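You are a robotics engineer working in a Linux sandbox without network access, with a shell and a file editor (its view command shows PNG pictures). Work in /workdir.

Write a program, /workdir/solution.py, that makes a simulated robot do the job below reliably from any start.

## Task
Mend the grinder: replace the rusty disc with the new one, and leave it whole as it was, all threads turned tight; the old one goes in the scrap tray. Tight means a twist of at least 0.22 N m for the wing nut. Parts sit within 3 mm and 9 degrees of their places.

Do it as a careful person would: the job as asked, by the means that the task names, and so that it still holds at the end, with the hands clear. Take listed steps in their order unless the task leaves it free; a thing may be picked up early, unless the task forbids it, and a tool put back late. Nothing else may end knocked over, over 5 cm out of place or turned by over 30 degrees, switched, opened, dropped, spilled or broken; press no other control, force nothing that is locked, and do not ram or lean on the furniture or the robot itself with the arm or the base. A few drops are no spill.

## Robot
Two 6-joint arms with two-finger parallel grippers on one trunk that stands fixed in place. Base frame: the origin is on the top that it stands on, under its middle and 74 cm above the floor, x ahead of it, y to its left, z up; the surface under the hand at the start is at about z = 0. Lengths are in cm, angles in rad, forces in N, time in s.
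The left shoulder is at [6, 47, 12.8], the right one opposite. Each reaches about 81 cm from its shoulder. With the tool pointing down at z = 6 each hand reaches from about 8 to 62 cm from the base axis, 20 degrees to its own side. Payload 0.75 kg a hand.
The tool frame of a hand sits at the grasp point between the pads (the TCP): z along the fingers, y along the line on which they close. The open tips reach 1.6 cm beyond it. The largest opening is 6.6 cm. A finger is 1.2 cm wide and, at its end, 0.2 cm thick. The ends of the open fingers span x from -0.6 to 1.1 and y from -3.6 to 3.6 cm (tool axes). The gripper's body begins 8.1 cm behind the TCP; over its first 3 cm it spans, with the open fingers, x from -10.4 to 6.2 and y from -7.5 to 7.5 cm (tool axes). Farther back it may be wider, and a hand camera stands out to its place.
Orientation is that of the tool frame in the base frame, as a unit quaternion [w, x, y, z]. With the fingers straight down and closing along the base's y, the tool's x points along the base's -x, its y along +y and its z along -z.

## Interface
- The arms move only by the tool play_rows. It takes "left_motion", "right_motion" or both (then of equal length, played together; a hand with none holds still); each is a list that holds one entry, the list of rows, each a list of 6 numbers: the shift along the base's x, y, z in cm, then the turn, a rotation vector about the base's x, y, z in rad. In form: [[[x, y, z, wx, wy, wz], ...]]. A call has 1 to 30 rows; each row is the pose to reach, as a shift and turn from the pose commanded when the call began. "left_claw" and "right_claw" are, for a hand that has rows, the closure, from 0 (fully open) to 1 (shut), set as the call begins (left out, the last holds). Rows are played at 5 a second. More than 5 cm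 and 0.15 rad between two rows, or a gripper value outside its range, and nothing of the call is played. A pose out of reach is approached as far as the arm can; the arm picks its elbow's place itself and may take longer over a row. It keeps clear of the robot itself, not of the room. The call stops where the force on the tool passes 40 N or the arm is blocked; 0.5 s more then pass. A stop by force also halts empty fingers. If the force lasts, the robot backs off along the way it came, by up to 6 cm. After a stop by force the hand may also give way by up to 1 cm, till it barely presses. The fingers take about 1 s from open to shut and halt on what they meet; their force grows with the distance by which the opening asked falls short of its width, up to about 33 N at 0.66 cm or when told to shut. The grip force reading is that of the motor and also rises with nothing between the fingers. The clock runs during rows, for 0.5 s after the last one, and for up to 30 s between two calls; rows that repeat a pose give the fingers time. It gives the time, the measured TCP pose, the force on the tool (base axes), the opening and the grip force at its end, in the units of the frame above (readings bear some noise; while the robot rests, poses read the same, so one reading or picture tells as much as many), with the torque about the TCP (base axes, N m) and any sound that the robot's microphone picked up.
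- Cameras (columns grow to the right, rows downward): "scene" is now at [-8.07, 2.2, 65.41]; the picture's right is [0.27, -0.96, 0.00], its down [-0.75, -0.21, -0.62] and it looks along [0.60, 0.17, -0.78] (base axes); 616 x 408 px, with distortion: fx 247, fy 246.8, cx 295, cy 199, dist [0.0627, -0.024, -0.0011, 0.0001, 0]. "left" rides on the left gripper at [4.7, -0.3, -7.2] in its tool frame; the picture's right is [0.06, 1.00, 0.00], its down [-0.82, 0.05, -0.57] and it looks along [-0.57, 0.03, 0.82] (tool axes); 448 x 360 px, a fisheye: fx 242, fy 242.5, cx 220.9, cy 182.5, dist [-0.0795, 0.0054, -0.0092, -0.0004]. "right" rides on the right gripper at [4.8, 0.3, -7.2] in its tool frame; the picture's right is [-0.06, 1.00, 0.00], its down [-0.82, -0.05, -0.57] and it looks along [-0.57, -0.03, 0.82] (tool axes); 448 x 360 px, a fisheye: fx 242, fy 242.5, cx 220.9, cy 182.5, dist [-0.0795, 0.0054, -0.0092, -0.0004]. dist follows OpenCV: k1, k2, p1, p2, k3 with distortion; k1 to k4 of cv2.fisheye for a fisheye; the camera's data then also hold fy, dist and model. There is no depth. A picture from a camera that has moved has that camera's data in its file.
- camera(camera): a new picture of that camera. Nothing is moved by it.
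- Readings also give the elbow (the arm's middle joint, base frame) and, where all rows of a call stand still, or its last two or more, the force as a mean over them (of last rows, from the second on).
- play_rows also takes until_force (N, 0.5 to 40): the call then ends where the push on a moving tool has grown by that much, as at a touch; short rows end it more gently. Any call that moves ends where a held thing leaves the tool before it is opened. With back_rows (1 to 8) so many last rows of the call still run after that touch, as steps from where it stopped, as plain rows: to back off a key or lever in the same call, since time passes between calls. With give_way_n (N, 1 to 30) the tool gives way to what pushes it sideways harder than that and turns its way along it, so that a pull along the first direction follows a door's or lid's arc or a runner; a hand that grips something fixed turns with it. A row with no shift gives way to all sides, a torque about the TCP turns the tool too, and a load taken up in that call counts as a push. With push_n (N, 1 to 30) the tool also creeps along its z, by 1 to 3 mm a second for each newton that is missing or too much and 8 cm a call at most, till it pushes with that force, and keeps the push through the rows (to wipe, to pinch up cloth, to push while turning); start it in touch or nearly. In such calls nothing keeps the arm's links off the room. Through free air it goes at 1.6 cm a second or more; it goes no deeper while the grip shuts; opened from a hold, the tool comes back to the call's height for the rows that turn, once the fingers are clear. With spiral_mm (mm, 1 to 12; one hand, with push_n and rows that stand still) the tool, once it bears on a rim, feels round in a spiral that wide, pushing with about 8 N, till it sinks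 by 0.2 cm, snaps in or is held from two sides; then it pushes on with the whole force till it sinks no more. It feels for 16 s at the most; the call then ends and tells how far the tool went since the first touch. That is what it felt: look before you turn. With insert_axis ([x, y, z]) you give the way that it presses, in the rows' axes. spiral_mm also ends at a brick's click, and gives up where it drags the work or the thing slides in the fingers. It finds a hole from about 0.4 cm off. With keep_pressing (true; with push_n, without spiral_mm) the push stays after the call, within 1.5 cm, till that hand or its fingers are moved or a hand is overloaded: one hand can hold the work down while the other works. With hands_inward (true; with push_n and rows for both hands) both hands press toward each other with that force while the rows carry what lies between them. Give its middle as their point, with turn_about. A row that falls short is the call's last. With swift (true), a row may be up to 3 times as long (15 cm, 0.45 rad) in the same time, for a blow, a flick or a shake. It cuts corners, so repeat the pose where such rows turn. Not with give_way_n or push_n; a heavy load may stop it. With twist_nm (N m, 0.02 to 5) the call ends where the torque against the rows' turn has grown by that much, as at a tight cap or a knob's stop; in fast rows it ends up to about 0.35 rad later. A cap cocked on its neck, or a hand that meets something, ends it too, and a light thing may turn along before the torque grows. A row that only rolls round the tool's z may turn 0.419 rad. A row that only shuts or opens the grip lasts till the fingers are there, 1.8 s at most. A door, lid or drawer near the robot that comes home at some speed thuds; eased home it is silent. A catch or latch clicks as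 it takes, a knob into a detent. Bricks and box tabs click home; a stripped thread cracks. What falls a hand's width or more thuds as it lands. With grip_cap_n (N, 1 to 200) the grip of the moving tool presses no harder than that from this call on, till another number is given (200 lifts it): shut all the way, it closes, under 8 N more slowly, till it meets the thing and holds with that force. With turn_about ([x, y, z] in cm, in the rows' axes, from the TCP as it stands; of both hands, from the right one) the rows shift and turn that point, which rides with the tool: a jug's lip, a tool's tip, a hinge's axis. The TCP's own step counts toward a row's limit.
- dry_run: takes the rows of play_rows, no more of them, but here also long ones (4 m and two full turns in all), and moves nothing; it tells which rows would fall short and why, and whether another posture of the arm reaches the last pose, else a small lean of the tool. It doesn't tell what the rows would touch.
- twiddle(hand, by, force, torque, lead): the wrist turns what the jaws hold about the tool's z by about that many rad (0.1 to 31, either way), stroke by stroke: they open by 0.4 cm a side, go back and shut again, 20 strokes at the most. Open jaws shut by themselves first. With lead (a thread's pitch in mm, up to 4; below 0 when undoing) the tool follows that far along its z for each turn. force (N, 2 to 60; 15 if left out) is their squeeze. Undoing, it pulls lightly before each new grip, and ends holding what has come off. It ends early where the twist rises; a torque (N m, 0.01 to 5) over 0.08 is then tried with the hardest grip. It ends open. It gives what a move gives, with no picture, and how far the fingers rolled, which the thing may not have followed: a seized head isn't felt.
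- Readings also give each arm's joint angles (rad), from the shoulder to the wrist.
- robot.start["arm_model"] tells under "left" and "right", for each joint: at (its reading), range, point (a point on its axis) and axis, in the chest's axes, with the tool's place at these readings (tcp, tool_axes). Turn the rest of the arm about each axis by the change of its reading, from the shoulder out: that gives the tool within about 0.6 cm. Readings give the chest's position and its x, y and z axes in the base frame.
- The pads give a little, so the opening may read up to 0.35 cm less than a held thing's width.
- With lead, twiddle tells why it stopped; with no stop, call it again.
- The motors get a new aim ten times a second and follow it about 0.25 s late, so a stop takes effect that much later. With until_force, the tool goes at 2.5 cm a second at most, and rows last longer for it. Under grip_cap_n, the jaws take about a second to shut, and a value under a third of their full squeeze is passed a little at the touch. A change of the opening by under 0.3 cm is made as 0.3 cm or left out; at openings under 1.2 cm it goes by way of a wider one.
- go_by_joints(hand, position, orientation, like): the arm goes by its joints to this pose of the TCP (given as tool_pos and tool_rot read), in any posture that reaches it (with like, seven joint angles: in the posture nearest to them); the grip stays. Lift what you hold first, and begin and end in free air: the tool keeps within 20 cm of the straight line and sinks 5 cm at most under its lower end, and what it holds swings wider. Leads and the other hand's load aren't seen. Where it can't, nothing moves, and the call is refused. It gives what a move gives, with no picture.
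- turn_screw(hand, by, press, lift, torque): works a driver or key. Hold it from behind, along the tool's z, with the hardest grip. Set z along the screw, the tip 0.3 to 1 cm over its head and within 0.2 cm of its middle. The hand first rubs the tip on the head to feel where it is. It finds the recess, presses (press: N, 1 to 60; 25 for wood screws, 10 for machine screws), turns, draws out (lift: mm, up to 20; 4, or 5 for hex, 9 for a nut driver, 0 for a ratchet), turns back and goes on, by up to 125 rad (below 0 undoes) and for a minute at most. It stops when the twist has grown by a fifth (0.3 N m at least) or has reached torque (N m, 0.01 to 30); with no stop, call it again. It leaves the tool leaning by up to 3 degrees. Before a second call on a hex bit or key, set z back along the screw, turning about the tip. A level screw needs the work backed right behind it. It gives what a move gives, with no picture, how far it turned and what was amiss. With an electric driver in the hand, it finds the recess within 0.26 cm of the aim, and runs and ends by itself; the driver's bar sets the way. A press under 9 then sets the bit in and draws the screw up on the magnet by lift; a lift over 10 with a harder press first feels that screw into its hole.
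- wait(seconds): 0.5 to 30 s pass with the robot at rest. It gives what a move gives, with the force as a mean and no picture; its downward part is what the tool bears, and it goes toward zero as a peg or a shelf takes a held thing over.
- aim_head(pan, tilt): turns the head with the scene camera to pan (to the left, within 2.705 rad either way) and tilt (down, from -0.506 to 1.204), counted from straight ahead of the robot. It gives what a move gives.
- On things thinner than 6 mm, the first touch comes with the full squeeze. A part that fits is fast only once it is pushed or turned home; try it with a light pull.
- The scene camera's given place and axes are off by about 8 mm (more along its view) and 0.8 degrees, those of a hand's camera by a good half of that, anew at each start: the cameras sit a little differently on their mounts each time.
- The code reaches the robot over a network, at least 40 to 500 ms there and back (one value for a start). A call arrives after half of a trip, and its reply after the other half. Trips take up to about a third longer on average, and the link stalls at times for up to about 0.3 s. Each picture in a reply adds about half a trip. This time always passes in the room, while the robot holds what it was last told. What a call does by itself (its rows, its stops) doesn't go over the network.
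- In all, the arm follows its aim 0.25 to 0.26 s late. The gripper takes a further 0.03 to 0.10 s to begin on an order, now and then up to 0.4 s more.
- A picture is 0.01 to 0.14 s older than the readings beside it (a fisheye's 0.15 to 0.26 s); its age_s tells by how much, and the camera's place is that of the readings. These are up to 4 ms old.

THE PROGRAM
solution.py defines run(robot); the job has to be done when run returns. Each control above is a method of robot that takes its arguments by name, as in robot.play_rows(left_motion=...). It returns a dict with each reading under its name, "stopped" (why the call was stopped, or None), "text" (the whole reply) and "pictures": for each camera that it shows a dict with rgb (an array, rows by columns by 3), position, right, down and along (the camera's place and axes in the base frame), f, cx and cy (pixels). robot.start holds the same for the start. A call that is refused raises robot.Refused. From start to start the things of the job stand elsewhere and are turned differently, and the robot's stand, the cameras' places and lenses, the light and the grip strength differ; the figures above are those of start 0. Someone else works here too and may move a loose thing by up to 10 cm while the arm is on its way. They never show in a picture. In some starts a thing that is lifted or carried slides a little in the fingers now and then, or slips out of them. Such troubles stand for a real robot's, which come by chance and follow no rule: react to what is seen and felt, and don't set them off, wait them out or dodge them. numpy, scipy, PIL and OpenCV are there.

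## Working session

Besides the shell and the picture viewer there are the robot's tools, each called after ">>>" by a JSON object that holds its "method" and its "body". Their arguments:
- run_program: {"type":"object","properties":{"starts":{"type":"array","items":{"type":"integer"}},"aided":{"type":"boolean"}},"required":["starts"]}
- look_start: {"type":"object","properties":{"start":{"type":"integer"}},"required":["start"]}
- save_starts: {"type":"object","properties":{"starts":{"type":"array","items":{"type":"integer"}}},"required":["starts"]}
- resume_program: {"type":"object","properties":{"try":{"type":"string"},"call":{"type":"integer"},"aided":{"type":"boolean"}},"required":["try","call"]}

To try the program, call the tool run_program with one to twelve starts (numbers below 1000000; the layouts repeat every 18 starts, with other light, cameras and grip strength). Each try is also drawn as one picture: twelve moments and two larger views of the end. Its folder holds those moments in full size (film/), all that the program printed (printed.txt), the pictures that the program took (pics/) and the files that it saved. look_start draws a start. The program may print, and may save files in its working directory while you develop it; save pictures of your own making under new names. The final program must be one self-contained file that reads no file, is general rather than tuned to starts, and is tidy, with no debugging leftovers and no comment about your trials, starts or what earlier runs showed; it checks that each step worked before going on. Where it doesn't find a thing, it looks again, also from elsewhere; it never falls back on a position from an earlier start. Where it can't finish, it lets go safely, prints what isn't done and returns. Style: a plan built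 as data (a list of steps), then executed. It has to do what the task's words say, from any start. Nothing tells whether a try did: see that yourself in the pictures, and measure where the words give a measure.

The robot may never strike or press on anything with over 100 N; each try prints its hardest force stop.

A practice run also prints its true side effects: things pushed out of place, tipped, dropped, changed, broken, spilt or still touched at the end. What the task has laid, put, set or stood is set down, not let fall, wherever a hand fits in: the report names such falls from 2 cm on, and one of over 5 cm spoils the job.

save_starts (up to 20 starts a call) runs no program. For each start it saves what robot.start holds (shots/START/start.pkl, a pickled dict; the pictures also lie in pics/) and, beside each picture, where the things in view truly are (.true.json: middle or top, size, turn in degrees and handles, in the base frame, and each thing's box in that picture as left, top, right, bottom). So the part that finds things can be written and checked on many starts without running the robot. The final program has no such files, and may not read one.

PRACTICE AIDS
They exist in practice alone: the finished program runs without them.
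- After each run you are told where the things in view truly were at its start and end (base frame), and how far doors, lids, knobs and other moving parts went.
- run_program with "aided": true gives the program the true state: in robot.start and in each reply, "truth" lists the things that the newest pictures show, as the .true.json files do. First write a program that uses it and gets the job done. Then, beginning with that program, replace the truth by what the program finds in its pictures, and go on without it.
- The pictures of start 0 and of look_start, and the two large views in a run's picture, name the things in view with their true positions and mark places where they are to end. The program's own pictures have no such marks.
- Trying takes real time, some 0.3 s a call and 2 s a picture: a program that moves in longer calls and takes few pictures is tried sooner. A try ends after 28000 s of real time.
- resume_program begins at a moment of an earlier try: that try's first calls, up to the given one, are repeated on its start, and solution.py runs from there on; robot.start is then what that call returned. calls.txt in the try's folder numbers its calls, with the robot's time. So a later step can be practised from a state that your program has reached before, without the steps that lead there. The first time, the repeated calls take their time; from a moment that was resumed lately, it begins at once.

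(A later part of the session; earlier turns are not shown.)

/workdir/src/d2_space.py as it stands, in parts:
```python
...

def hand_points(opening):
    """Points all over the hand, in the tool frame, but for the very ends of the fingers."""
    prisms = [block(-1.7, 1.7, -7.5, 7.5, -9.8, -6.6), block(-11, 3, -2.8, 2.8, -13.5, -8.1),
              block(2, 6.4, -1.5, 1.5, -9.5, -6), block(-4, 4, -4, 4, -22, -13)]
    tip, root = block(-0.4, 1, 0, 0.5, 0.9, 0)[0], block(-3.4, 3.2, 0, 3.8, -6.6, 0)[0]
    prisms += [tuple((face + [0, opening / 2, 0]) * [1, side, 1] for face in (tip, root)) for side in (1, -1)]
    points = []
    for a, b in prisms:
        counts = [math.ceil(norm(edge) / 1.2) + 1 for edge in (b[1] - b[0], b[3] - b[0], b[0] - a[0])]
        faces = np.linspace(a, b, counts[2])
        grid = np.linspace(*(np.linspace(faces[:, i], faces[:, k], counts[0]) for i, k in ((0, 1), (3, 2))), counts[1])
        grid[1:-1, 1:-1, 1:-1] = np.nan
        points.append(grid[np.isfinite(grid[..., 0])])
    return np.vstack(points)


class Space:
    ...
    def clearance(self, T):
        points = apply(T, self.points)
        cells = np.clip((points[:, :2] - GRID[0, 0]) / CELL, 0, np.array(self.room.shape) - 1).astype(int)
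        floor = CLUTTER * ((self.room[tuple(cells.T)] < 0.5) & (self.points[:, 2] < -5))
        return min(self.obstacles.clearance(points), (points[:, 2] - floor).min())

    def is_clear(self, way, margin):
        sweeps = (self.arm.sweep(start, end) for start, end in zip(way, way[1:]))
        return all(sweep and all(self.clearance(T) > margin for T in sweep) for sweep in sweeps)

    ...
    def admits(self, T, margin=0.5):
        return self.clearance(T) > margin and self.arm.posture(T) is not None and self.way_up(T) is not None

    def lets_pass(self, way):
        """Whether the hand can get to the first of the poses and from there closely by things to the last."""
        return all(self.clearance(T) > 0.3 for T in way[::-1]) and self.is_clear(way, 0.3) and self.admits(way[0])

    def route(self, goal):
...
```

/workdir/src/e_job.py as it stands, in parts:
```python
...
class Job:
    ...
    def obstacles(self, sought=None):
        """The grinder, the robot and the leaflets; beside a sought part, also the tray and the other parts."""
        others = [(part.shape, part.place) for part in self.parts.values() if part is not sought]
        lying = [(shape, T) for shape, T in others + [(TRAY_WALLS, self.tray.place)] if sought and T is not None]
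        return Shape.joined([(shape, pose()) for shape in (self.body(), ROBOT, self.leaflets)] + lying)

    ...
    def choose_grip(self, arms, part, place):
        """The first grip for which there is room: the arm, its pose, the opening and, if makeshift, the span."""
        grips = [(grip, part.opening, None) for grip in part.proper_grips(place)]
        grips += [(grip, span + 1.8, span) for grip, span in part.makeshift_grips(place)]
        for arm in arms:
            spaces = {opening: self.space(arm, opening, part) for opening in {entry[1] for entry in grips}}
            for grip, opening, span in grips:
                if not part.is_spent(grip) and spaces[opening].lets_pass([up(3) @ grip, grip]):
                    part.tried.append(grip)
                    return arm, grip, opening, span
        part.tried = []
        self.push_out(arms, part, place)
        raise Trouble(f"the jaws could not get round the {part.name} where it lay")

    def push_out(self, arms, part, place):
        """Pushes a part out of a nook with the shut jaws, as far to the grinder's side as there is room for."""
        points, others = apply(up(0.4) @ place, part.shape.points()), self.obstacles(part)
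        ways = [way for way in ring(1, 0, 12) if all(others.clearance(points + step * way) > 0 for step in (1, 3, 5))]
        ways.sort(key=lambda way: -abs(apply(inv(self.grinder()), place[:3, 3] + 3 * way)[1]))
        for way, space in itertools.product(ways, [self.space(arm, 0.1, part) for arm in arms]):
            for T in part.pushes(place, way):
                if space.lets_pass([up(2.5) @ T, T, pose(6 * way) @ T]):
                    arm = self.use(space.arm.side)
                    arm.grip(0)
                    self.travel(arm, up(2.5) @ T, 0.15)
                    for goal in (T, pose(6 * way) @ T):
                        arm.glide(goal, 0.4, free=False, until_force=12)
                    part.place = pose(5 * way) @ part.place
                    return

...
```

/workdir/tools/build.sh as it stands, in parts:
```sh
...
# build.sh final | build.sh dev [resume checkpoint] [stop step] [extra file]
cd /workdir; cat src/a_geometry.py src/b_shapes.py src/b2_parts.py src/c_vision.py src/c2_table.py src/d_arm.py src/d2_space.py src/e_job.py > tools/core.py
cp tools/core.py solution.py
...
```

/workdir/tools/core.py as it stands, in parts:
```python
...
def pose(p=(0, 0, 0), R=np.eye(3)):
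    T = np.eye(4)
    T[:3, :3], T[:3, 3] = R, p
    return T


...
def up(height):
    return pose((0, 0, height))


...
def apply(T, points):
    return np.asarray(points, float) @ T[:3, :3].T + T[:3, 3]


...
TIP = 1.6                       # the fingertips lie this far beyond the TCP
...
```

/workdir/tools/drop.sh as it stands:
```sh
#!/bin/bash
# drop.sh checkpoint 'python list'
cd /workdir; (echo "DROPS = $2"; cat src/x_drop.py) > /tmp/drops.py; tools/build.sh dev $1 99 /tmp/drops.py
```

```bash
cd /workdir && n=$(grep -n "DROPPED" runs/053_start56/log.txt | head -1 | cut -d: -f1); awk -v n=$n 'NR>=n && NR<n+190' runs/053_start56/log.txt | grep -v "^> \(travel\|find\|examine\|pick_up\|recover\)\|fit joined\|   fit NUT" | cut -c1-200
```

```text
DROPPED [([16.8, 11.9, 1.0], -75.0, 0)]
#202 t488 play l n12 [0.15 0.14 15.92 0.00 -0.01 0.02]  -> [17.05 11.88 23.07] lean 1.2 hd -74 F [1.90 -4.70 1.70] Tz -0.01 op 5.0 gf 0.1  
#203 t492 play l n19 [-0.11 0.14 -0.03 -0.05 0.02 1.30]  -> [16.99 11.96 23.02] lean 0.3 hd 0 F [0.40 -1.00 -0.90] Tz -0.01 op 5.0 gf 0.1  
#204 t496 play l n12 [-0.09 -0.14 -15.00 0.00 0.00 -0.02]  -> [16.87 12.04 8.01] lean 0.3 hd 0 F [-0.50 1.10 -1.30] Tz -0.02 op 5.0 gf 0.1  
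#205 camera left
   best(F0 at [16.93 12.02 0.00]) NUT score 0.64 n 251 strain 2.1 step [0.08 -0.02 0.13 -1.40 0.79 0.39] sd [0.03 0.02 0.09 0.81 0.60 0.51] [16.85 12.01 0.13] lean 1.6 hd -164
> choose_grip  left nut 
> push_out  left nut 
#206 t500 play l n1 [0.00 0.00 0.00 0.00 0.00 0.00] {'grip_cap_n': 30, 'left_claw': 1.0} -> [16.96 11.96 8.05] lean 0.1 hd 0 F [0.37 -1.56 -0.32] Tz -0.02 op 0.0 gf 24.2  
#207 t504 play l n11 [0.11 0.11 15.00 -0.00 -0.01 0.03]  -> [17.02 11.97 22.85] lean 0.3 hd 0 F [0.80 -0.80 0.70] Tz 0.01 op 0.0 gf 24.6  
#208 t510 play l n26 [-0.35 -1.89 0.11 -0.42 -0.48 -1.58]  -> [16.83 10.28 23.22] lean 35.5 hd -91 F [-1.10 1.50 -0.70] Tz 0.03 op 0.0 gf 24.5  
#209 t514 play l n17 [-0.40 -0.25 -18.72 -0.00 0.01 -0.03]  -> [16.84 9.89 4.71] lean 35.8 hd -92 F [-1.40 2.70 0.70] Tz -0.01 op 0.0 gf 24.4  
#210 t516 play l n5 [-0.01 0.09 -0.06 -0.00 0.00 0.01]  -> [16.87 9.95 4.64] lean 35.8 hd -91 F [0.40 0.30 -1.10] Tz 0.02 op 0.0 gf 24.2  
#211 t518 play l n5 [-0.00 0.05 -0.02 -0.00 0.00 0.00]  -> [16.96 10.10 4.61] lean 35.8 hd -91 F [0.40 -0.30 0.20] Tz 0.01 op 0.0 gf 24.0  
#212 t520 play l n12 [-0.13 -0.01 -2.52 0.00 -0.00 -0.01] {'until_force': 12} -> [16.98 10.04 4.61] lean 36.5 hd -91 F [-0.10 4.10 5.40] Tz -0.11 op 0.0 gf 24.8 stopped in row 4 (left hand): the force
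#213 t526 play l n22 [-0.38 5.65 -1.85 -0.00 -0.01 -0.02] {'until_force': 12} -> [16.59 15.55 2.86] lean 36.9 hd -93 F [0.00 0.10 0.20] Tz -0.03 op 0.0 gf 24.9  
!!! fetch_part left nut: the jaws could not get round the left nut where it lay
    truth [('wing nut', [16.8, 11.9, 1.0], -73.0, 0), ('wing nut', [16.3, -17.2, 1.0], -23.0, 0)]
#214 t527 play l n1 [0.00 0.00 0.00 0.00 0.00 0.00] {'grip_cap_n': 200, 'left_claw': 0.77} -> [16.56 15.61 2.81] lean 36.8 hd -93 F [0.39 -0.23 -0.63] Tz -0.02 op 1.5 gf 0.0  
#215 t530 play l n12 [-0.03 1.90 4.03 -0.02 -0.02 -0.02]  -> [16.31 17.59 6.86] lean 38.1 hd -94 F [-0.90 1.90 0.10] Tz -0.02 op 1.5 gf 0.1  
#216 t532 play l n1 [0.00 0.00 0.00 0.00 0.00 0.00] {'grip_cap_n': 200, 'left_claw': 0.24} -> [16.30 17.52 6.90] lean 38.2 hd -94 F [-0.28 0.50 0.20] Tz -0.07 op 5.0 gf 0.0  
#217 t534 play l n5 [0.31 -0.36 0.25 0.06 0.17 0.13]  -> [16.47 17.15 7.15] lean 35.9 hd -87 F [-1.70 3.10 -0.80] Tz 0.09 op 5.0 gf 0.0  
#218 t541 play l n30 [0.79 -0.42 1.24 0.52 0.33 1.44]  -> [16.97 16.84 7.95] lean 0.1 hd -0 F [-0.30 0.90 -1.70] Tz -0.05 op 5.0 gf 0.0  
#219 camera left
   best(F0 at [16.85 17.01 0.00]) NUT score 0.11 n 230 strain 0.9 step [-0.04 0.32 -0.24 -0.16 0.56 49.92] sd [0.03 0.06 0.20 0.94 0.83 0.68] [16.97 16.72 -0.24] lean 0.6 hd -114
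   best(F0 at [17.08 11.83 0.00]) NUT score 0.69 n 216 strain 0.6 step [-0.06 0.18 -0.06 0.01 -0.27 176.75] sd [0.03 0.06 0.13 0.72 0.66 0.48] [16.96 11.97 -0.06] lean 0.2 hd -163
> choose_grip  left nut 
> push_out  left nut 
#220 t546 play l n1 [0.00 0.00 0.00 0.00 0.00 0.00] {'grip_cap_n': 30, 'left_claw': 1.0} -> [17.04 16.86 8.00] lean 0.3 hd -0 F [0.40 -0.55 -0.64] Tz 0.0 op 0.0 gf 24.7  
#221 t550 play l n12 [0.18 0.08 15.06 0.00 -0.01 0.02]  -> [17.15 16.93 22.99] lean 0.5 hd -0 F [0.00 1.30 -0.10] Tz -0.04 op 0.0 gf 25.2  
#222 t556 play l n25 [-0.42 -6.82 0.01 -0.42 -0.46 -1.57]  -> [16.87 10.09 23.17] lean 35.7 hd -92 F [0.00 0.90 -0.70] Tz 0.0 op 0.0 gf 25.1  
#223 t560 play l n17 [-0.46 -0.10 -18.80 -0.00 0.01 -0.02]  -> [16.82 9.97 4.62] lean 35.8 hd -92 F [-2.60 12.00 10.90] Tz -0.13 op 0.0 gf 25.1  
#224 t562 play l n5 [0.02 0.03 -0.13 0.00 -0.00 0.00]  -> [16.81 9.97 4.62] lean 36.0 hd -92 F [-2.80 7.70 10.60] Tz -0.07 op 0.0 gf 25.3  
#225 t564 play l n5 [0.05 0.02 0.00 0.00 -0.00 -0.00]  -> [16.81 9.96 4.63] lean 35.8 hd -92 F [-2.40 6.90 7.80] Tz -0.01 op 0.0 gf 24.7  
#226 t566 play l n5 [0.04 0.02 -0.02 -0.00 -0.00 0.00]  -> [16.81 9.96 4.63] lean 35.9 hd -92 F [-2.40 4.70 7.00] Tz -0.05 op 0.0 gf 24.4  
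#227 t568 play l n5 [0.04 0.02 -0.00 0.00 0.00 0.00]  -> [16.80 9.96 4.63] lean 35.9 hd -92 F [-2.30 4.30 6.70] Tz -0.08 op 0.0 gf 24.9  
#228 t570 play l n5 [0.04 0.01 -0.01 0.00 0.00 0.00]  -> [16.84 9.96 4.64] lean 36.0 hd -92 F [-1.50 2.50 4.00] Tz -0.08 op 0.0 gf 24.8  
#229 t572 play l n5 [0.04 0.00 0.02 0.00 0.00 0.00]  -> [17.08 10.12 4.59] lean 35.7 hd -92 F [0.10 0.40 0.70] Tz -0.02 op 0.0 gf 24.7  
#230 t574 play l n5 [-0.03 -0.01 -0.03 -0.00 0.00 -0.00]  -> [17.11 10.09 4.57] lean 35.7 hd -91 F [-1.90 8.40 10.60] Tz -0.05 op 0.0 gf 25.3  
#231 t576 play l n12 [-0.09 -0.01 -2.62 0.00 0.00 -0.00] {'until_force': 12} -> [17.12 10.11 4.56] lean 36.3 hd -91 F [-0.80 3.30 5.00] Tz -0.1 op 0.0 gf 25.3 stopped in row 3 (left hand): the force o
#232 t581 play l n22 [-0.19 5.74 -2.24 -0.01 0.01 -0.01] {'until_force': 12} -> [17.07 15.65 2.54] lean 37.2 hd -92 F [2.10 -1.70 -0.30] Tz -0.11 op 0.0 gf 24.8  
!!! fetch_part left nut: the jaws could not get round the left nut where it lay
    truth [('wing nut', [16.8, 11.9, 1.0], -71.0, 0), ('wing nut', [16.3, -17.2, 1.0], -23.0, 0)]
#233 t582 play l n1 [0.00 0.00 0.00 0.00 0.00 0.00] {'grip_cap_n': 200, 'left_claw': 0.77} -> [17.05 15.70 2.50] lean 36.9 hd -92 F [1.27 -0.96 -0.41] Tz -0.12 op 1.5 gf 0.0  
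#234 t586 play l n12 [0.34 1.96 3.94 -0.02 -0.01 -0.00]  -> [17.17 17.71 6.32] lean 38.3 hd -93 F [0.80 -0.20 0.70] Tz -0.05 op 1.5 gf 0.0  
#235 t587 play l n1 [0.00 0.00 0.00 0.00 0.00 0.00] {'grip_cap_n': 200, 'left_claw': 0.24} -> [17.17 17.71 6.32] lean 38.3 hd -92 F [0.25 -0.05 -0.43] Tz -0.03 op 5.0 gf 0.1  
#236 t591 play l n14 [0.21 -0.50 0.62 0.23 0.53 0.57]  -> [17.17 17.31 7.02] lean 30.8 hd -55 F [-2.40 2.20 0.00] Tz 0.05 op 5.0 gf 0.0  
#237 t598 play l n30 [0.20 -0.44 1.41 0.47 0.25 1.68]  -> [16.90 16.90 8.02] lean 0.3 hd 46 F [0.30 -0.40 -0.10] Tz 0.02 op 5.0 gf 0.0  
#238 camera left
   best(F0 at [16.96 16.97 0.00]) NUT score 0.14 n 233 strain 3.8 step [-0.41 0.80 0.38 0.39 -0.80 99.10] sd [0.02 0.07 0.16 0.95 0.77 0.61] [17.58 16.33 0.38] lean 0.8 hd -63
   best(F0 at [16.98 11.90 0.00]) NUT score 0.67 n 242 strain 2.1 step [-0.07 0.17 0.03 1.61 0.16 -1.62] sd [0.02 0.03 0.10 0.74 0.58 0.45] [16.85 12.03 0.03] lean 1.6 hd 20
> choose_grip  left nut 
> push_out  left nut 
#239 t604 play l n1 [0.00 0.00 0.00 0.00 0.00 0.00] {'grip_cap_n': 30, 'left_claw': 1.0} -> [16.95 16.91 8.05] lean 0.2 hd 46 F [0.23 -0.39 -0.80] Tz 0.01 op 0.0 gf 25.6  
#240 t607 play l n11 [0.07 0.14 14.99 0.00 -0.01 0.02]  -> [16.94 16.90 23.09] lean 0.3 hd 46 F [0.10 -1.60 0.10] Tz 0.04 op 0.0 gf 25.8  
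#241 t608 play l n3 [-0.08 -0.29 0.11 -0.04 0.00 -0.18]  -> [16.89 16.47 22.96] lean 2.5 hd 36 F [2.20 -5.10 2.00] Tz 0.0 op 0.0 gf 25.7  
#242 t616 play l n30 [-0.30 -6.50 -0.23 -0.25 -0.71 -2.13]  -> [16.82 10.26 22.98] lean 35.4 hd -92 F [0.20 0.90 -0.30] Tz 0.08 op 0.0 gf 25.8  
#243 t620 play l n17 [-0.44 -0.17 -18.59 -0.00 0.01 -0.03]  -> [16.87 10.05 4.62] lean 35.7 hd -92 F [0.10 0.30 1.30] Tz -0.05 op 0.0 gf 25.8  
#244 t622 play l n5 [-0.02 0.03 -0.08 -0.00 -0.00 0.00]  -> [16.88 10.07 4.59] lean 35.6 hd -92 F [-0.60 1.30 3.90] Tz -0.07 op 0.0 gf 25.4  
#245 t624 play l n12 [-0.07 0.03 -2.54 -0.00 0.00 -0.00] {'until_force': 12} -> [16.91 10.28 4.44] lean 35.2 hd -92 F [-0.50 0.60 -0.60] Tz 0.08 op 0.0 gf 25.6 stopped in row 3 (left hand): the force 
#246 t629 play l n21 [-0.04 5.80 -2.03 -0.01 0.00 -0.01] {'until_force': 12} -> [16.98 15.90 2.70] lean 35.9 hd -92 F [0.60 -1.70 0.70] Tz -0.1 op 0.0 gf 25.7  
!!! fetch_part left nut: the jaws could not get round the left nut where it lay
    truth [('wing nut', [16.8, 11.9, 1.0], -74.0, 0), ('wing nut', [16.3, -17.2, 1.0], -23.0, 0)]
#247 t630 play l n1 [0.00 0.00 0.00 0.00 0.00 0.00] {'grip_cap_n': 200, 'left_claw': 0.77} -> [16.99 15.90 2.69] lean 35.9 hd -92 F [1.05 -0.20 0.31] Tz -0.1 op 1.5 gf 0.2  
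#248 t634 play l n12 [0.40 2.06 4.07 -0.01 -0.01 0.01]  -> [17.09 18.30 6.62] lean 36.2 hd -92 F [-1.00 1.90 -0.10] Tz 0.0 op 1.5 gf 0.1  
#249 t635 play l n1 [0.00 0.00 0.00 0.00 0.00 0.00] {'grip_cap_n': 200, 'left_claw': 0.24} -> [17.08 18.22 6.68] lean 36.4 hd -92 F [0.02 0.47 -0.04] Tz -0.06 op 5.0 gf 0.1  
#250 t640 play l n19 [0.17 -0.78 0.60 0.30 0.71 1.05]  -> [16.98 17.47 7.36] lean 25.7 hd -21 F [-2.10 2.10 0.10] Tz 0.06 op 5.0 gf 0.0  
#251 t647 play l n30 [0.13 -0.64 1.05 0.36 0.26 1.95]  -> [16.85 16.84 7.91] lean 0.3 hd 92 F [1.20 -0.90 -0.70] Tz -0.05 op 5.0 gf 0.0  
#252 camera left
   best(T0 at [16.85 17.03 0.00]) NUT score 0.28 n 228 strain 25.2 step [-1.65 -3.37 -0.91 -3.15 -3.46 23.69] sd [0.02 0.05 0.25 1.32 0.97 0.74] [16.43 13.30 -0.91] lean 4.7 hd 43
   best(T0 at [16.91 12.01 0.00]) NUT score 0.72 n 239 strain 1.4 step [-0.04 0.11 0.01 -0.92 8.86 -178.44] sd [0.01 0.02 0.10 1.06 0.59 0.35] [16.84 12.10 0.01] lean 5.7 hd -163
   best(T90 at [16.85 17.03 0.00]) NUT score 0.26 n 167 strain 26.1 step [0.42 -3.72 0.48 -177.91 -11.25 -3.97] sd [0.23 0.04 0.03 1.08 3.14 6.15] [17.61 13.35 0.28] lean 87.5 hd -161
   best(T90 at [16.91 12.01 0.00]) NUT score 0.43 n 195 strain 10.9 step [1.89 -1.60 0.85 -86.42 2.41 0.10] sd [0.22 0.04 0.01 1.14 1.50 4.33] [17.21 10.43 -1.19] lean 88.5 hd 104
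   best(T115 at [16.85 17.03 0.00]) NUT score 0.21 n 221 strain 16.4 step [0.43 -2.23 -0.43 37.21 -13.04 18.91] sd [0.15 0.04 0.02 1.26 2.27 3.54] [16.31 14.47 0.81] lean 76.9 hd -22
   best(T115 at [16.91 12.01 0.00]) NUT score 0.75 n 159 strain 53.3 step [-0.38 0.02 0.70 101.96 0.59 146.73] sd [0.01 0.02 0.15 1.28 0.64 0.40] [16.89 12.02 1.08] lean 4.2 hd -163
   best(T180 at [16.85 17.03 0.00]) NUT score 0.27 n 139 strain 13.5 step [1.63 -2.58 -0.32 -10.50 -0.02 -0.42] sd [0.02 0.02 0.19 1.43 1.91 0.71] [16.18 14.06 2.34] lean 10.5 hd 20
   best(T180 at [16.91 12.01 0.00]) NUT score 0.76 n 170 strain 3.2 step [0.02 0.02 0.85 5.91 -0.08 178.53] sd [0.01 0.02 0.14 1.25 0.63 0.41] [16.89 12.02 1.17] lean 3.8 hd -163
#253 t666 play l n12 [0.05 0.08 15.01 0.00 -0.00 0.02]  -> [16.88 16.89 23.06] lean 0.1 hd 92 F [0.20 0.50 -0.30] Tz -0.01 op 5.0 gf 0.1  
#254 t671 play l n19 [2.38 -1.90 -0.41 -0.43 0.20 -0.80]  -> [19.41 14.67 23.01] lean 28.4 hd 46 F [0.10 -1.20 0.10] Tz 0.02 op 5.0 gf 0.1  
#255 t674 play l n12 [-0.18 0.06 -15.96 -0.01 0.01 -0.03]  -> [19.43 14.85 6.91] lean 28.8 hd 46 F [-0.60 0.40 -0.90] Tz 0.02 op 5.0 gf 0.1  
#256 camera left
> choose_grip  left nut 
> push_out  left nut 
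!!! fetch_part left nut: the jaws could not get round the left nut where it lay
    truth [('wing nut', [16.8, 11.9, 1.0], -74.0, 0), ('wing nut', [16.3, -17.2, 1.0], -23.0, 0)]
#257 t681 play l n11 [1.39 1.49 3.40 0.01 0.00 0.00]  -> [20.87 16.22 10.40] lean 28.6 hd 46 F [0.30 -0.60 -0.10] Tz 0.0 op 5.0 gf 0.1  
#258 t682 play l n1 [0.00 0.00 0.00 0.00 0.00 0.00] {'grip_cap_n': 200, 'left_claw': 0.24} -> [20.87 16.21 10.41] lean 28.6 hd 46 F [0.76 -0.41 0.12] Tz -0.02 op 5.0 gf 0.0  
#259 t685 play l n11 [0.19 -0.05 12.60 0.00 -0.01 0.02]  -> [21.00 16.14 23.17] lean 28.4 hd 46 F [0.90 -0.70 1.40] Tz -0.03 op 5.0 gf 0.0  
#260 t690 play l n20 [-4.03 -4.44 0.44 0.42 -0.21 0.80]  -> [16.77 11.95 22.99] lean 0.2 hd 92 F [-1.10 1.30 -0.60] Tz 0.0 op 5.0 gf 0.0  
#261 t693 play l n11 [-0.08 -0.16 -15.00 0.00 0.00 -0.02]  -> [16.69 11.99 7.99] lean 0.2 hd 92 F [0.60 0.70 -1.40] Tz -0.01 op 5.0 gf 0.0  
#262 camera left
   best(F0 at [16.76 11.98 0.00]) NUT score 0.64 n 228 strain 0.7 step [-0.18 0.07 0.06 0.76 0.39 -0.75] sd [0.02 0.05 0.12 0.76 0.64 0.43] [16.95 11.96 0.06] lean 0.9 hd -163
> choose_grip  left nut 
> push_out  left nut 
#263 t698 play l n1 [0.00 0.00 0.00 0.00 0.00 0.00] {'grip_cap_n': 30, 'left_claw': 1.0} -> [16.78 11.86 8.14] lean 0.3 hd 92 F [0.41 -0.97 -0.34] Tz 0.05 op 0.0 gf 24.8  
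#264 t705 play l n29 [-0.61 -1.26 -4.20 -0.69 0.02 -0.04]  -> [16.83 10.46 4.31] lean 41.0 hd 92 F [0.50 0.30 0.10] Tz -0.1 op 0.0 gf 24.6  
#265 t708 play l n6 [-0.00 0.22 -0.28 0.01 0.01 -0.00]  -> [16.88 10.59 4.21] lean 40.2 hd 91 F [0.40 0.30 0.40] Tz -0.1 op 0.0 gf 24.9  
#266 t710 play l n5 [-0.03 0.05 -0.13 -0.00 -0.00 0.00]  -> [16.85 10.69 4.13] lean 40.2 hd 92 F [0.00 0.80 3.30] Tz -0.07 op 0.0 gf 25.0  
#267 t711 play l n12 [-0.09 0.01 -2.52 -0.00 0.00 -0.00] {'until_force': 12} -> [16.85 10.74 4.08] lean 40.3 hd 92 F [-0.40 2.10 3.30] Tz -0.09 op 0.0 gf 25.3 stopped in row 3 (left hand): the force o
#268 t717 play l n22 [0.02 5.68 -2.31 -0.01 -0.00 -0.01] {'until_force': 12} -> [16.97 16.35 1.83] lean 41.0 hd 91 F [1.40 -0.50 -1.00] Tz -0.04 op 0.0 gf 24.5  
!!! fetch_part left nut: the jaws could not get round the left nut where it lay
    truth [('wing nut', [16.6, 11.8, 1.0], -82.0, 0), ('wing nut', [16.3, -17.2, 1.0], -23.0, 0)]
#269 t718 play l n1 [0.00 0.00 0.00 0.00 0.00 0.00] {'grip_cap_n': 200, 'left_claw': 0.77} -> [17.03 16.33 1.90] lean 41.2 hd 91 F [1.60 -1.07 -0.72] Tz -0.02 op 1.5 gf 0.0  
#270 t722 play l n11 [0.32 2.10 3.65 -0.02 -0.02 -0.00]  -> [17.17 18.38 5.49] lean 42.7 hd 91 F [0.90 -0.40 -0.40] Tz -0.1 op 1.5 gf 0.0  
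#271 t723 play l n1 [0.00 0.00 0.00 0.00 0.00 0.00] {'grip_cap_n': 200, 'left_claw': 0.24} -> [17.16 18.42 5.45] lean 42.7 hd 91 F [1.13 -0.70 -0.82] Tz -0.05 op 5.0 gf 0.0  
#272 t729 play l n22 [0.63 0.06 17.76 0.00 -0.02 0.03]  -> [17.16 18.48 23.33] lean 43.1 hd 91 F [-0.20 -0.80 0.00] Tz 0.04 op 5.0 gf 0.1  
#273 t731 play l n4 [0.09 -0.36 0.21 0.08 -0.19 -0.28]  -> [17.14 18.24 23.34] lean 39.1 hd 75 F [-1.30 2.90 -2.70] Tz 0.08 op 5.0 gf 0.1  
#274 t738 play l n30 [-0.05 -1.20 -0.14 0.25 -0.91 -2.67]  -> [16.93 16.88 22.95] lean 0.1 hd -92 F [0.80 -1.30 0.10] Tz -0.01 op 5.0 gf 0.0  
#275 t741 play l n11 [-0.08 -0.06 -15.04 -0.00 0.01 -0.02]  -> [16.94 17.05 7.88] lean 0.2 hd -92 F [-1.10 1.50 -1.30] Tz -0.05 op 5.0 gf 0.0  
#276 camera left
   best(F0 at [16.95 16.96 0.00]) NUT score 0.19 n 225 strain 22.1 step [0.79 2.47 0.68 0.96 -0.01 139.72] sd [0.04 0.10 0.16 0.94 0.81 0.83] [16.89 14.37 0.68] lean 0.7 hd -23
   best(F0 at [16.80 11.59 0.00]) NUT score 0.67 n 197 strain 0.9 step [-0.04 0.30 -0.04 0.73 0.25 3.88] sd [0.02 0.11 0.15 0.72 0.68 0.50] [16.74 11.89 -0.04] lean 0.8 hd 8
> choose_grip  left nut 
#277 t745 play l n1 [0.00 0.00 0.00 0.00 0.00 0.00] {'grip_cap_n': 200, 'left_claw': 0.24} -> [16.95 17.01 7.86] lean 0.2 hd -92 F [-0.28 0.46 -0.87] Tz 0.0 op 5.0 gf 0.1  
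#278 t749 play l n12 [0.08 0.14 15.13 0.00 -0.00 0.02]  -> [17.12 16.87 23.08] lean 0.2 hd -92 F [1.30 -0.40 -0.20] Tz -0.02 op 5.0 gf 0.1  
#279 t752 play l n9 [-0.04 -1.45 -0.11 -0.03 -0.01 0.78]  -> [16.83 15.76 22.94] lean 0.3 hd -47 F [-1.50 3.00 -1.00] Tz 0.0 op 5.0 gf 0.1  
#280 t758 play l n30 [-0.34 -3.54 0.15 -0.11 -0.02 2.53]  -> [16.61 12.03 22.89] lean 0.7 hd 98 F [-0.90 2.20 -1.60] Tz -0.03 op 5.0 gf 0.1  
#281 t762 play l n13 [-0.05 -0.21 -18.09 -0.00 0.01 -0.02]  -> [16.72 12.01 4.88] lean 0.6 hd 98 F [1.10 1.20 -1.10] Tz 0.01 op 5.0 gf 0.1  
#282 camera left
#283 t766 play l n8 [-0.00 0.03 -1.76 -0.01 -0.01 0.00] {'until_force': 20} -> [16.75 11.98 2.93] lean 0.2 hd 98 F [1.50 -2.30 -0.70] Tz -0.01 op 5.0 gf 0.0  
#284 t768 play l n5 [-0.01 0.03 0.08 -0.00 0.00 -0.00] {'until_force': 20} -> [16.68 11.96 3.26] lean 0.4 hd 98 F [0.10 -1.50 -0.70] Tz -0.05 op 5.0 gf 0.1  
#285 camera left
#286 t772 play l n7 [-0.02 -0.02 -1.19 -0.00 -0.00 -0.00] {'until_force': 20} -> [16.83 12.04 1.87] lean 0.4 hd 99 F [0.50 -0.10 -0.60] Tz 0.01 op 5.0 gf 0.0  
#287 t774 play l n5 [-0.02 0.01 0.03 0.01 0.00 0.00] {'until_force': 20} -> [16.67 12.05 1.96] lean 0.2 hd 98 F [0.40 -0.20 -0.30] Tz 0.02 op 5.0 gf 0.1  
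#288 t776 play l n5 [0.01 -0.02 0.00 -0.00 -0.00 0.00] {'until_force': 20} -> [16.69 11.99 1.97] lean 0.3 hd 99 F [0.60 -1.80 -0.10] Tz 0.03 op 5.0 gf 0.1  
> take  left nut  
#289 t778 play l n1 [0.00 0.00 0.00 0.00 0.00 0.00] {'grip_cap_n': 30, 'left_claw': 1.0} -> [16.77 12.01 1.96] lean 0.5 hd 99 F [0.28 -0.79 -0.12] Tz 0.0 op 1.28 gf 32.6  
#290 t781 play l n10 [0.08 0.04 2.08 0.00 -0.00 0.01] {'until_force': 18} -> [16.75 12.02 4.11] lean 0.4 hd 99 F [0.50 -2.50 -0.10] Tz 0.05 op 1.28 gf 33.2  
< take None [([16.6, 11.9, 3.2], -82.0, 0), ([16.3, -17.2, 1.0], -23.0, 0)] [([20.0, 1.0, 8.6], -90.0, 0)]
> free_spot  left nut
#291 camera scene
```

```bash
cd /workdir && cat src/b2_parts.py; sed -n '/def clearance/,/^$/p' src/b_shapes.py; grep -n "TIP" src/*.py | head -20
```

```text
TIP = 1.6                       # the fingertips lie this far beyond the TCP
STUD_Y, STUD_TOP = 6.2, 17.2    # in the grinder's frame: z up its shaft, y along the yoke, x to the hopper
SHAFT_TOP = 15.1
UPWARD = (0, 0, 1)


def square(half, z):
    return ring(half * math.sqrt(2), z, 4, phase=PI / 4)


def post(y):
    return [rod(0.75, 11.62, 15.3, 16, y), rod(0.3, 15.3, 16.95, 12, y), rod(0.3, 16.95, STUD_TOP, 12, y, 0.19)]


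def rib(angle):
    return tuple(apply(spin(angle), face) for face in block(1.3, 3.82, -0.11, 0.11, 0.52, 0.8))


def wing(side):
    profile = np.array([(0.6, 0.1), (1.25, 0.41), (1.78, 1.26), (1.63, 1.9), (1.33, 2.02), (0.9, 1.8), (0.6, 0.87)])
    return tuple(np.c_[np.full(len(profile), x), profile * [side, 1]] for x in (-0.18, 0.18))


FRAME = Shape([block(-6.96, 6.91, -7.96, 7.96, 0, 3.07), rod(2.36, 3.07, 11.36), rod(4.17, 11.36, 12.2, 32),
               block(-0.87, 0.87, -7.05, 7.05, 10.75, 11.62), *post(STUD_Y), *post(-STUD_Y),
               (square(0.51, 12.2), square(0.51, 14.85)), (square(0.51, 14.85), square(0.35, SHAFT_TOP)),
               level_rod(1.18, -8.68, 0, 6.95), block(-9.33, -8.68, -2.3, 2.3, 3.85, 9.64),
               block(-15.4, -14.47, -1.68, 1.68, 7.24, 7.79),
               level_rod(1.27, 2.1, 7.4, 7.59, 4.06), level_rod(4.06, 7.4, 9.75, 7.59, 4.17)])
DISC = Shape([rod(4.18, 0, 0.52, 32), rod(1.34, 0.52, 2.02), *(rib(k * PI / 4) for k in (1, 3, 5, 7))],
             [(square(0.523, 2.02), UPWARD)])
COLLAR = Shape([rod(1.36, 0, 0.98)], [(ring(0.738, 0.98), UPWARD)])
YOKE = Shape([block(-1.085, 1.085, -7.4, 7.4, 0, 1.0), rod(0.985, 1.0, 1.77), rod(1.045, 2.09, 2.94)],
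             [(ring(0.36, 1.0, 12, y), UPWARD) for y in (STUD_Y, -STUD_Y)])
NUT = Shape([rod(0.7, 0, 0.92, 16), wing(1), wing(-1)], [(ring(0.32, 0.92, 12), UPWARD)])
TRAY_RIM = np.vstack([apply(spin(k * PI / 2), ring(1.5, 2.2, 12)[:4] + [6, 6, 0]) for k in range(4)])
TRAY = Shape(marks=[(TRAY_RIM, UPWARD)])
TRAY_WALLS = Shape.joined([(Shape([block(6.9, 7.5, -7.5, 7.5, 0, 2.2)]), spin(k * PI / 2)) for k in range(4)])
ROBOT = Shape([rod(6, 0, 12, 12), rod(3.5, 12, 45, 12),
               *(tuple(face + [6, 0, 0] for face in rod(11, 0, 22, 12, y)) for y in (47, -47))])
    def clearance(self, points):
        """About how far the nearest of the points stays outside, up to 3 cm."""
        least = 3.0
        for normals, offsets, middle, reach in self.hulls:
            near = points[np.square(points - middle) @ np.ones(3) < (reach + max(least, 0)) ** 2]
            least = (near @ normals.T - offsets).max(1).min(initial=least)
        return least

src/b2_parts.py:3:TIP = 1.6                       # the fingertips lie this far beyond the TCP
src/b_shapes.py:112:        for line in (((0.62, 0, TIP), (0.03, 0, TIP)),
src/b_shapes.py:116:        tip = at((0.78, 0.03, TIP), (0.78, 0.15, TIP), (-0.13, 0.15, TIP), (-0.13, 0.03, TIP))
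src/e_job.py:16:PAD = np.array([0.3, 0, TIP - 0.5])     # the point of the tool with which it pinches
src/e_job.py:96:        self.grasp = inv(spin(PI / 2) @ pose((ahead, 0, tips + TIP)) @ DOWN)
src/e_job.py:138:                grip = up(max(0, level + 0.1 - apply(grip, [(-0.1, 0, TIP), (0.75, 0, TIP)])[:, 2].min())) @ grip
src/x1.py:17:    g = N @ hand((0, 0, TIP + 0.15), PI / 2)
src/x2.py:4:    g = N @ hand((0, 0, TIP + 0.35 + rise), yaw)
src/x2.py:7:    g = N @ hand((0, 0, TIP + 0.35 + rise), yaw)
src/x4.py:5:        self.grasp = spin(PI / 2) @ pose((ahead, 0, tip + TIP)) @ DOWN
```

```bash
cd /workdir && python3 - <<'E'
def edit(p,*pairs):
    s=open(p).read()
    for a,b in pairs:
        assert s.count(a)==1,(a,s.count(a)); s=s.replace(a,b)
    open(p,'w').write(s)
edit('src/d2_space.py',
('''def hand_points(opening):
''','''def finger_ends(opening):
    return np.array([(x, side * (opening / 2 + 0.15), TIP) for x in (-0.1, 0.75) for side in (1, -1)])


def hand_points(opening):
'''),
('''    def lets_pass(self, way):
        """Whether the hand can get to the first of the poses and from there closely by things to the last."""
        return all(self.clearance(T) > 0.3 for T in way[::-1]) and self.is_clear(way, 0.3) and self.admits(way[0])
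''','''    def lets_pass(self, way, opening):
        """Whether the hand can get to the first of the poses and from there closely by things to the last."""
        ends = np.vstack([apply(up(0.25) @ T, finger_ends(opening)) for T in way])
        fits = self.obstacles.clearance(ends) > 0.3 and all(self.clearance(T) > 0.3 for T in way[::-1])
        return fits and self.is_clear(way, 0.3) and self.admits(way[0])
'''))
edit('src/e_job.py',
("apply(grip, [(-0.1, 0, TIP), (0.75, 0, TIP)])[:, 2].min()","apply(grip, finger_ends(0))[:, 2].min()"),
("lets_pass([up(3) @ grip, grip])","lets_pass([up(3) @ grip, grip], opening)"),
("lets_pass([up(2.5) @ T, T, pose(6 * way) @ T])","lets_pass([up(2.5) @ T, T, pose(6 * way) @ T], 0)"))
E
tools/drop.sh 042_start56/cp_182.pkl '[("left nut",(17,12.4,2.3),-1.29,0,0),("left nut",(21,11.3,2.4),-1.4,0,0.0),("right nut",(24,-9.5,2.4),1.3,0,0),("brass collar",(26,-11,3),1.57,0.0,0),("right nut",(19,-9,5),1.2,0.0,0.9),("left nut",(25,12,6),-1.2,0,-1.0)]'
```

```text
(no output)
```

>>> {"method": "resume_program", "body": {"try": "042_start56", "call": 182, "aided": true}}

```text
start 56: the program ran to its end; ended at 4261 s after 912 calls; force stops 2, the hardest at 56 N; side effects: none; picture: runs/054_start56/film.png
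truly, at the start (base frame, cm): new disc middle [28.3, -20.7, 1.9], turned 169.0 degrees; brass collar middle [22.8, 1.0, 14.7], turned -90.0 degrees; red yoke middle [22.8, 1.0, 16.8], turned -90.0 degrees; wing nut middle [22.8, 7.2, 17.3], turned -90.0 degrees; wing nut middle [22.8, -5.2, 17.3], turned -90.0 degrees; rusty disc middle [22.8, 1.0, 13.2], turned -90.0 degrees; mill scrap top [36.0, 30.2, 0.4], turned -55.0 degrees; masa grinder middle [20.0, 1.0, 8.6], turned -90.0 degrees; spares board middle [34.8, -21.2, 0.5], turned -104.0 degrees; scrap tray middle [36.0, 30.2, 1.1], turned -55.0 degrees; masa grinder leaflet middle [59.6, 41.3, 13.3], turned -90.0 degrees
truly, at the end (base frame, cm): new disc middle [28.1, -20.6, 1.9], turned 167.0 degrees; brass collar middle [15.4, -17.6, 0.5], turned -23.0 degrees; red yoke middle [21.3, -35.7, 1.5], turned 177.0 degrees; wing nut middle [16.6, 42.5, 0.6], turned 66.0 degrees; wing nut middle [22.8, -15.5, 1.0], turned 180.0 degrees; rusty disc middle [22.8, 1.0, 13.2], turned -90.0 degrees; mill scrap top [36.0, 30.2, 0.4], turned -55.0 degrees; scrap tray middle [36.0, 30.2, 1.1], turned -55.0 degrees; spares board middle [34.8, -21.2, 0.5], turned -104.0 degrees; masa grinder leaflet middle [59.7, 41.3, 13.3], turned -90.0 degrees; masa grinder middle [20.0, 1.0, 8.6], turned -90.0 degrees; pink t-shirt middle [58.6, -37.6, 3.3], its own corners (two of the hem, then the upper outer ends) [[49.3, -39.8, 0.6], [57.9, -41.7, 0.2], [66.4, -44.7, 0.2], [54.7, -28.3, 0.1]], the middle of its top edge [67.5, -34.1, 1.5], 22% lying open
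et round the left nut where it lay
fetch_part left nut: the jaws could not get round the left nut where it lay
RESULT 266 left nut [([16.9, 11.7, 1.0], -75.0, 0)] -> True [([31.8, 15.2, 1.0], -19.0, 0)] 225
setup left nut the left arm was stopped: stopped in row 10 (left hand): the force on the tool passed its limit at 47 N (the readings are from after the stop); the commanded pose is now the measured one
setup right nut the right arm was stopped: stopped in row 11 (right hand): the force on the tool passed its limit at 56 N (the readings are from after the stop); the commanded pose is now the measured one
fetch_part brass collar: the brass collar is nowhere to be seen
fetch_part brass collar: the brass collar is nowhere to be seen
RESULT 566 brass collar [([26.0, -11.1, 0.5], -86.0, 0)] -> True [([15.4, -17.6, 0.5], -23.0, 0)] 934
fetch_part right nut: the hand has no room to set the right nut down
fetch_part right nut: the jaws could not get round the right nut where it lay
fetch_part right nut: the left arm was stopped: stopped in row 18 (left hand): the held thing left the tool; the commanded pose is now the measured one
fetch_part right nut: the right nut is no longer where it was
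RESULT 806 right nut [([16.6, 42.5, 0.6], 66.0, 114), ([17.7, -8.7, 1.0], 60.0, 0)] -> True [([16.6, 42.5, 0.6], 66.0, 114), ([22.8, -15.5, 1.0], 180.0, 0)] 125
fetch_part left nut: the jaws could not get round the left nut where it lay
fetch_part left nut: the jaws could not get round the left nut where it lay
fetch_part left nut: the jaws could not get round the left nut where it lay
fetch_part left nut: the jaws could not get round the left nut where it lay
fetch_part left nut: the jaws could not get round the left nut where it lay
fetch_part left nut: the jaws could not get round the left nut where it lay
fetch_part left nut: the jaws could not get round the left nut where it lay
fetch_part left nut: the jaws could not get round the left nut where it lay
fetch_part left nut: the jaws could not get round the left nut where it lay
fetch_part left nut: the jaws could not get round the left nut where it lay
fetch_part left nut: the jaws could not get round the left nut where it lay
fetch_part left nut: the jaws could not get round the left nut where it lay
fetch_part left nut: the jaws could not get round the left nut where it lay
fetch_part left nut: the jaws could not get round the left nut where it lay
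setup left nut the jaws could not get round the left nut where it lay
```

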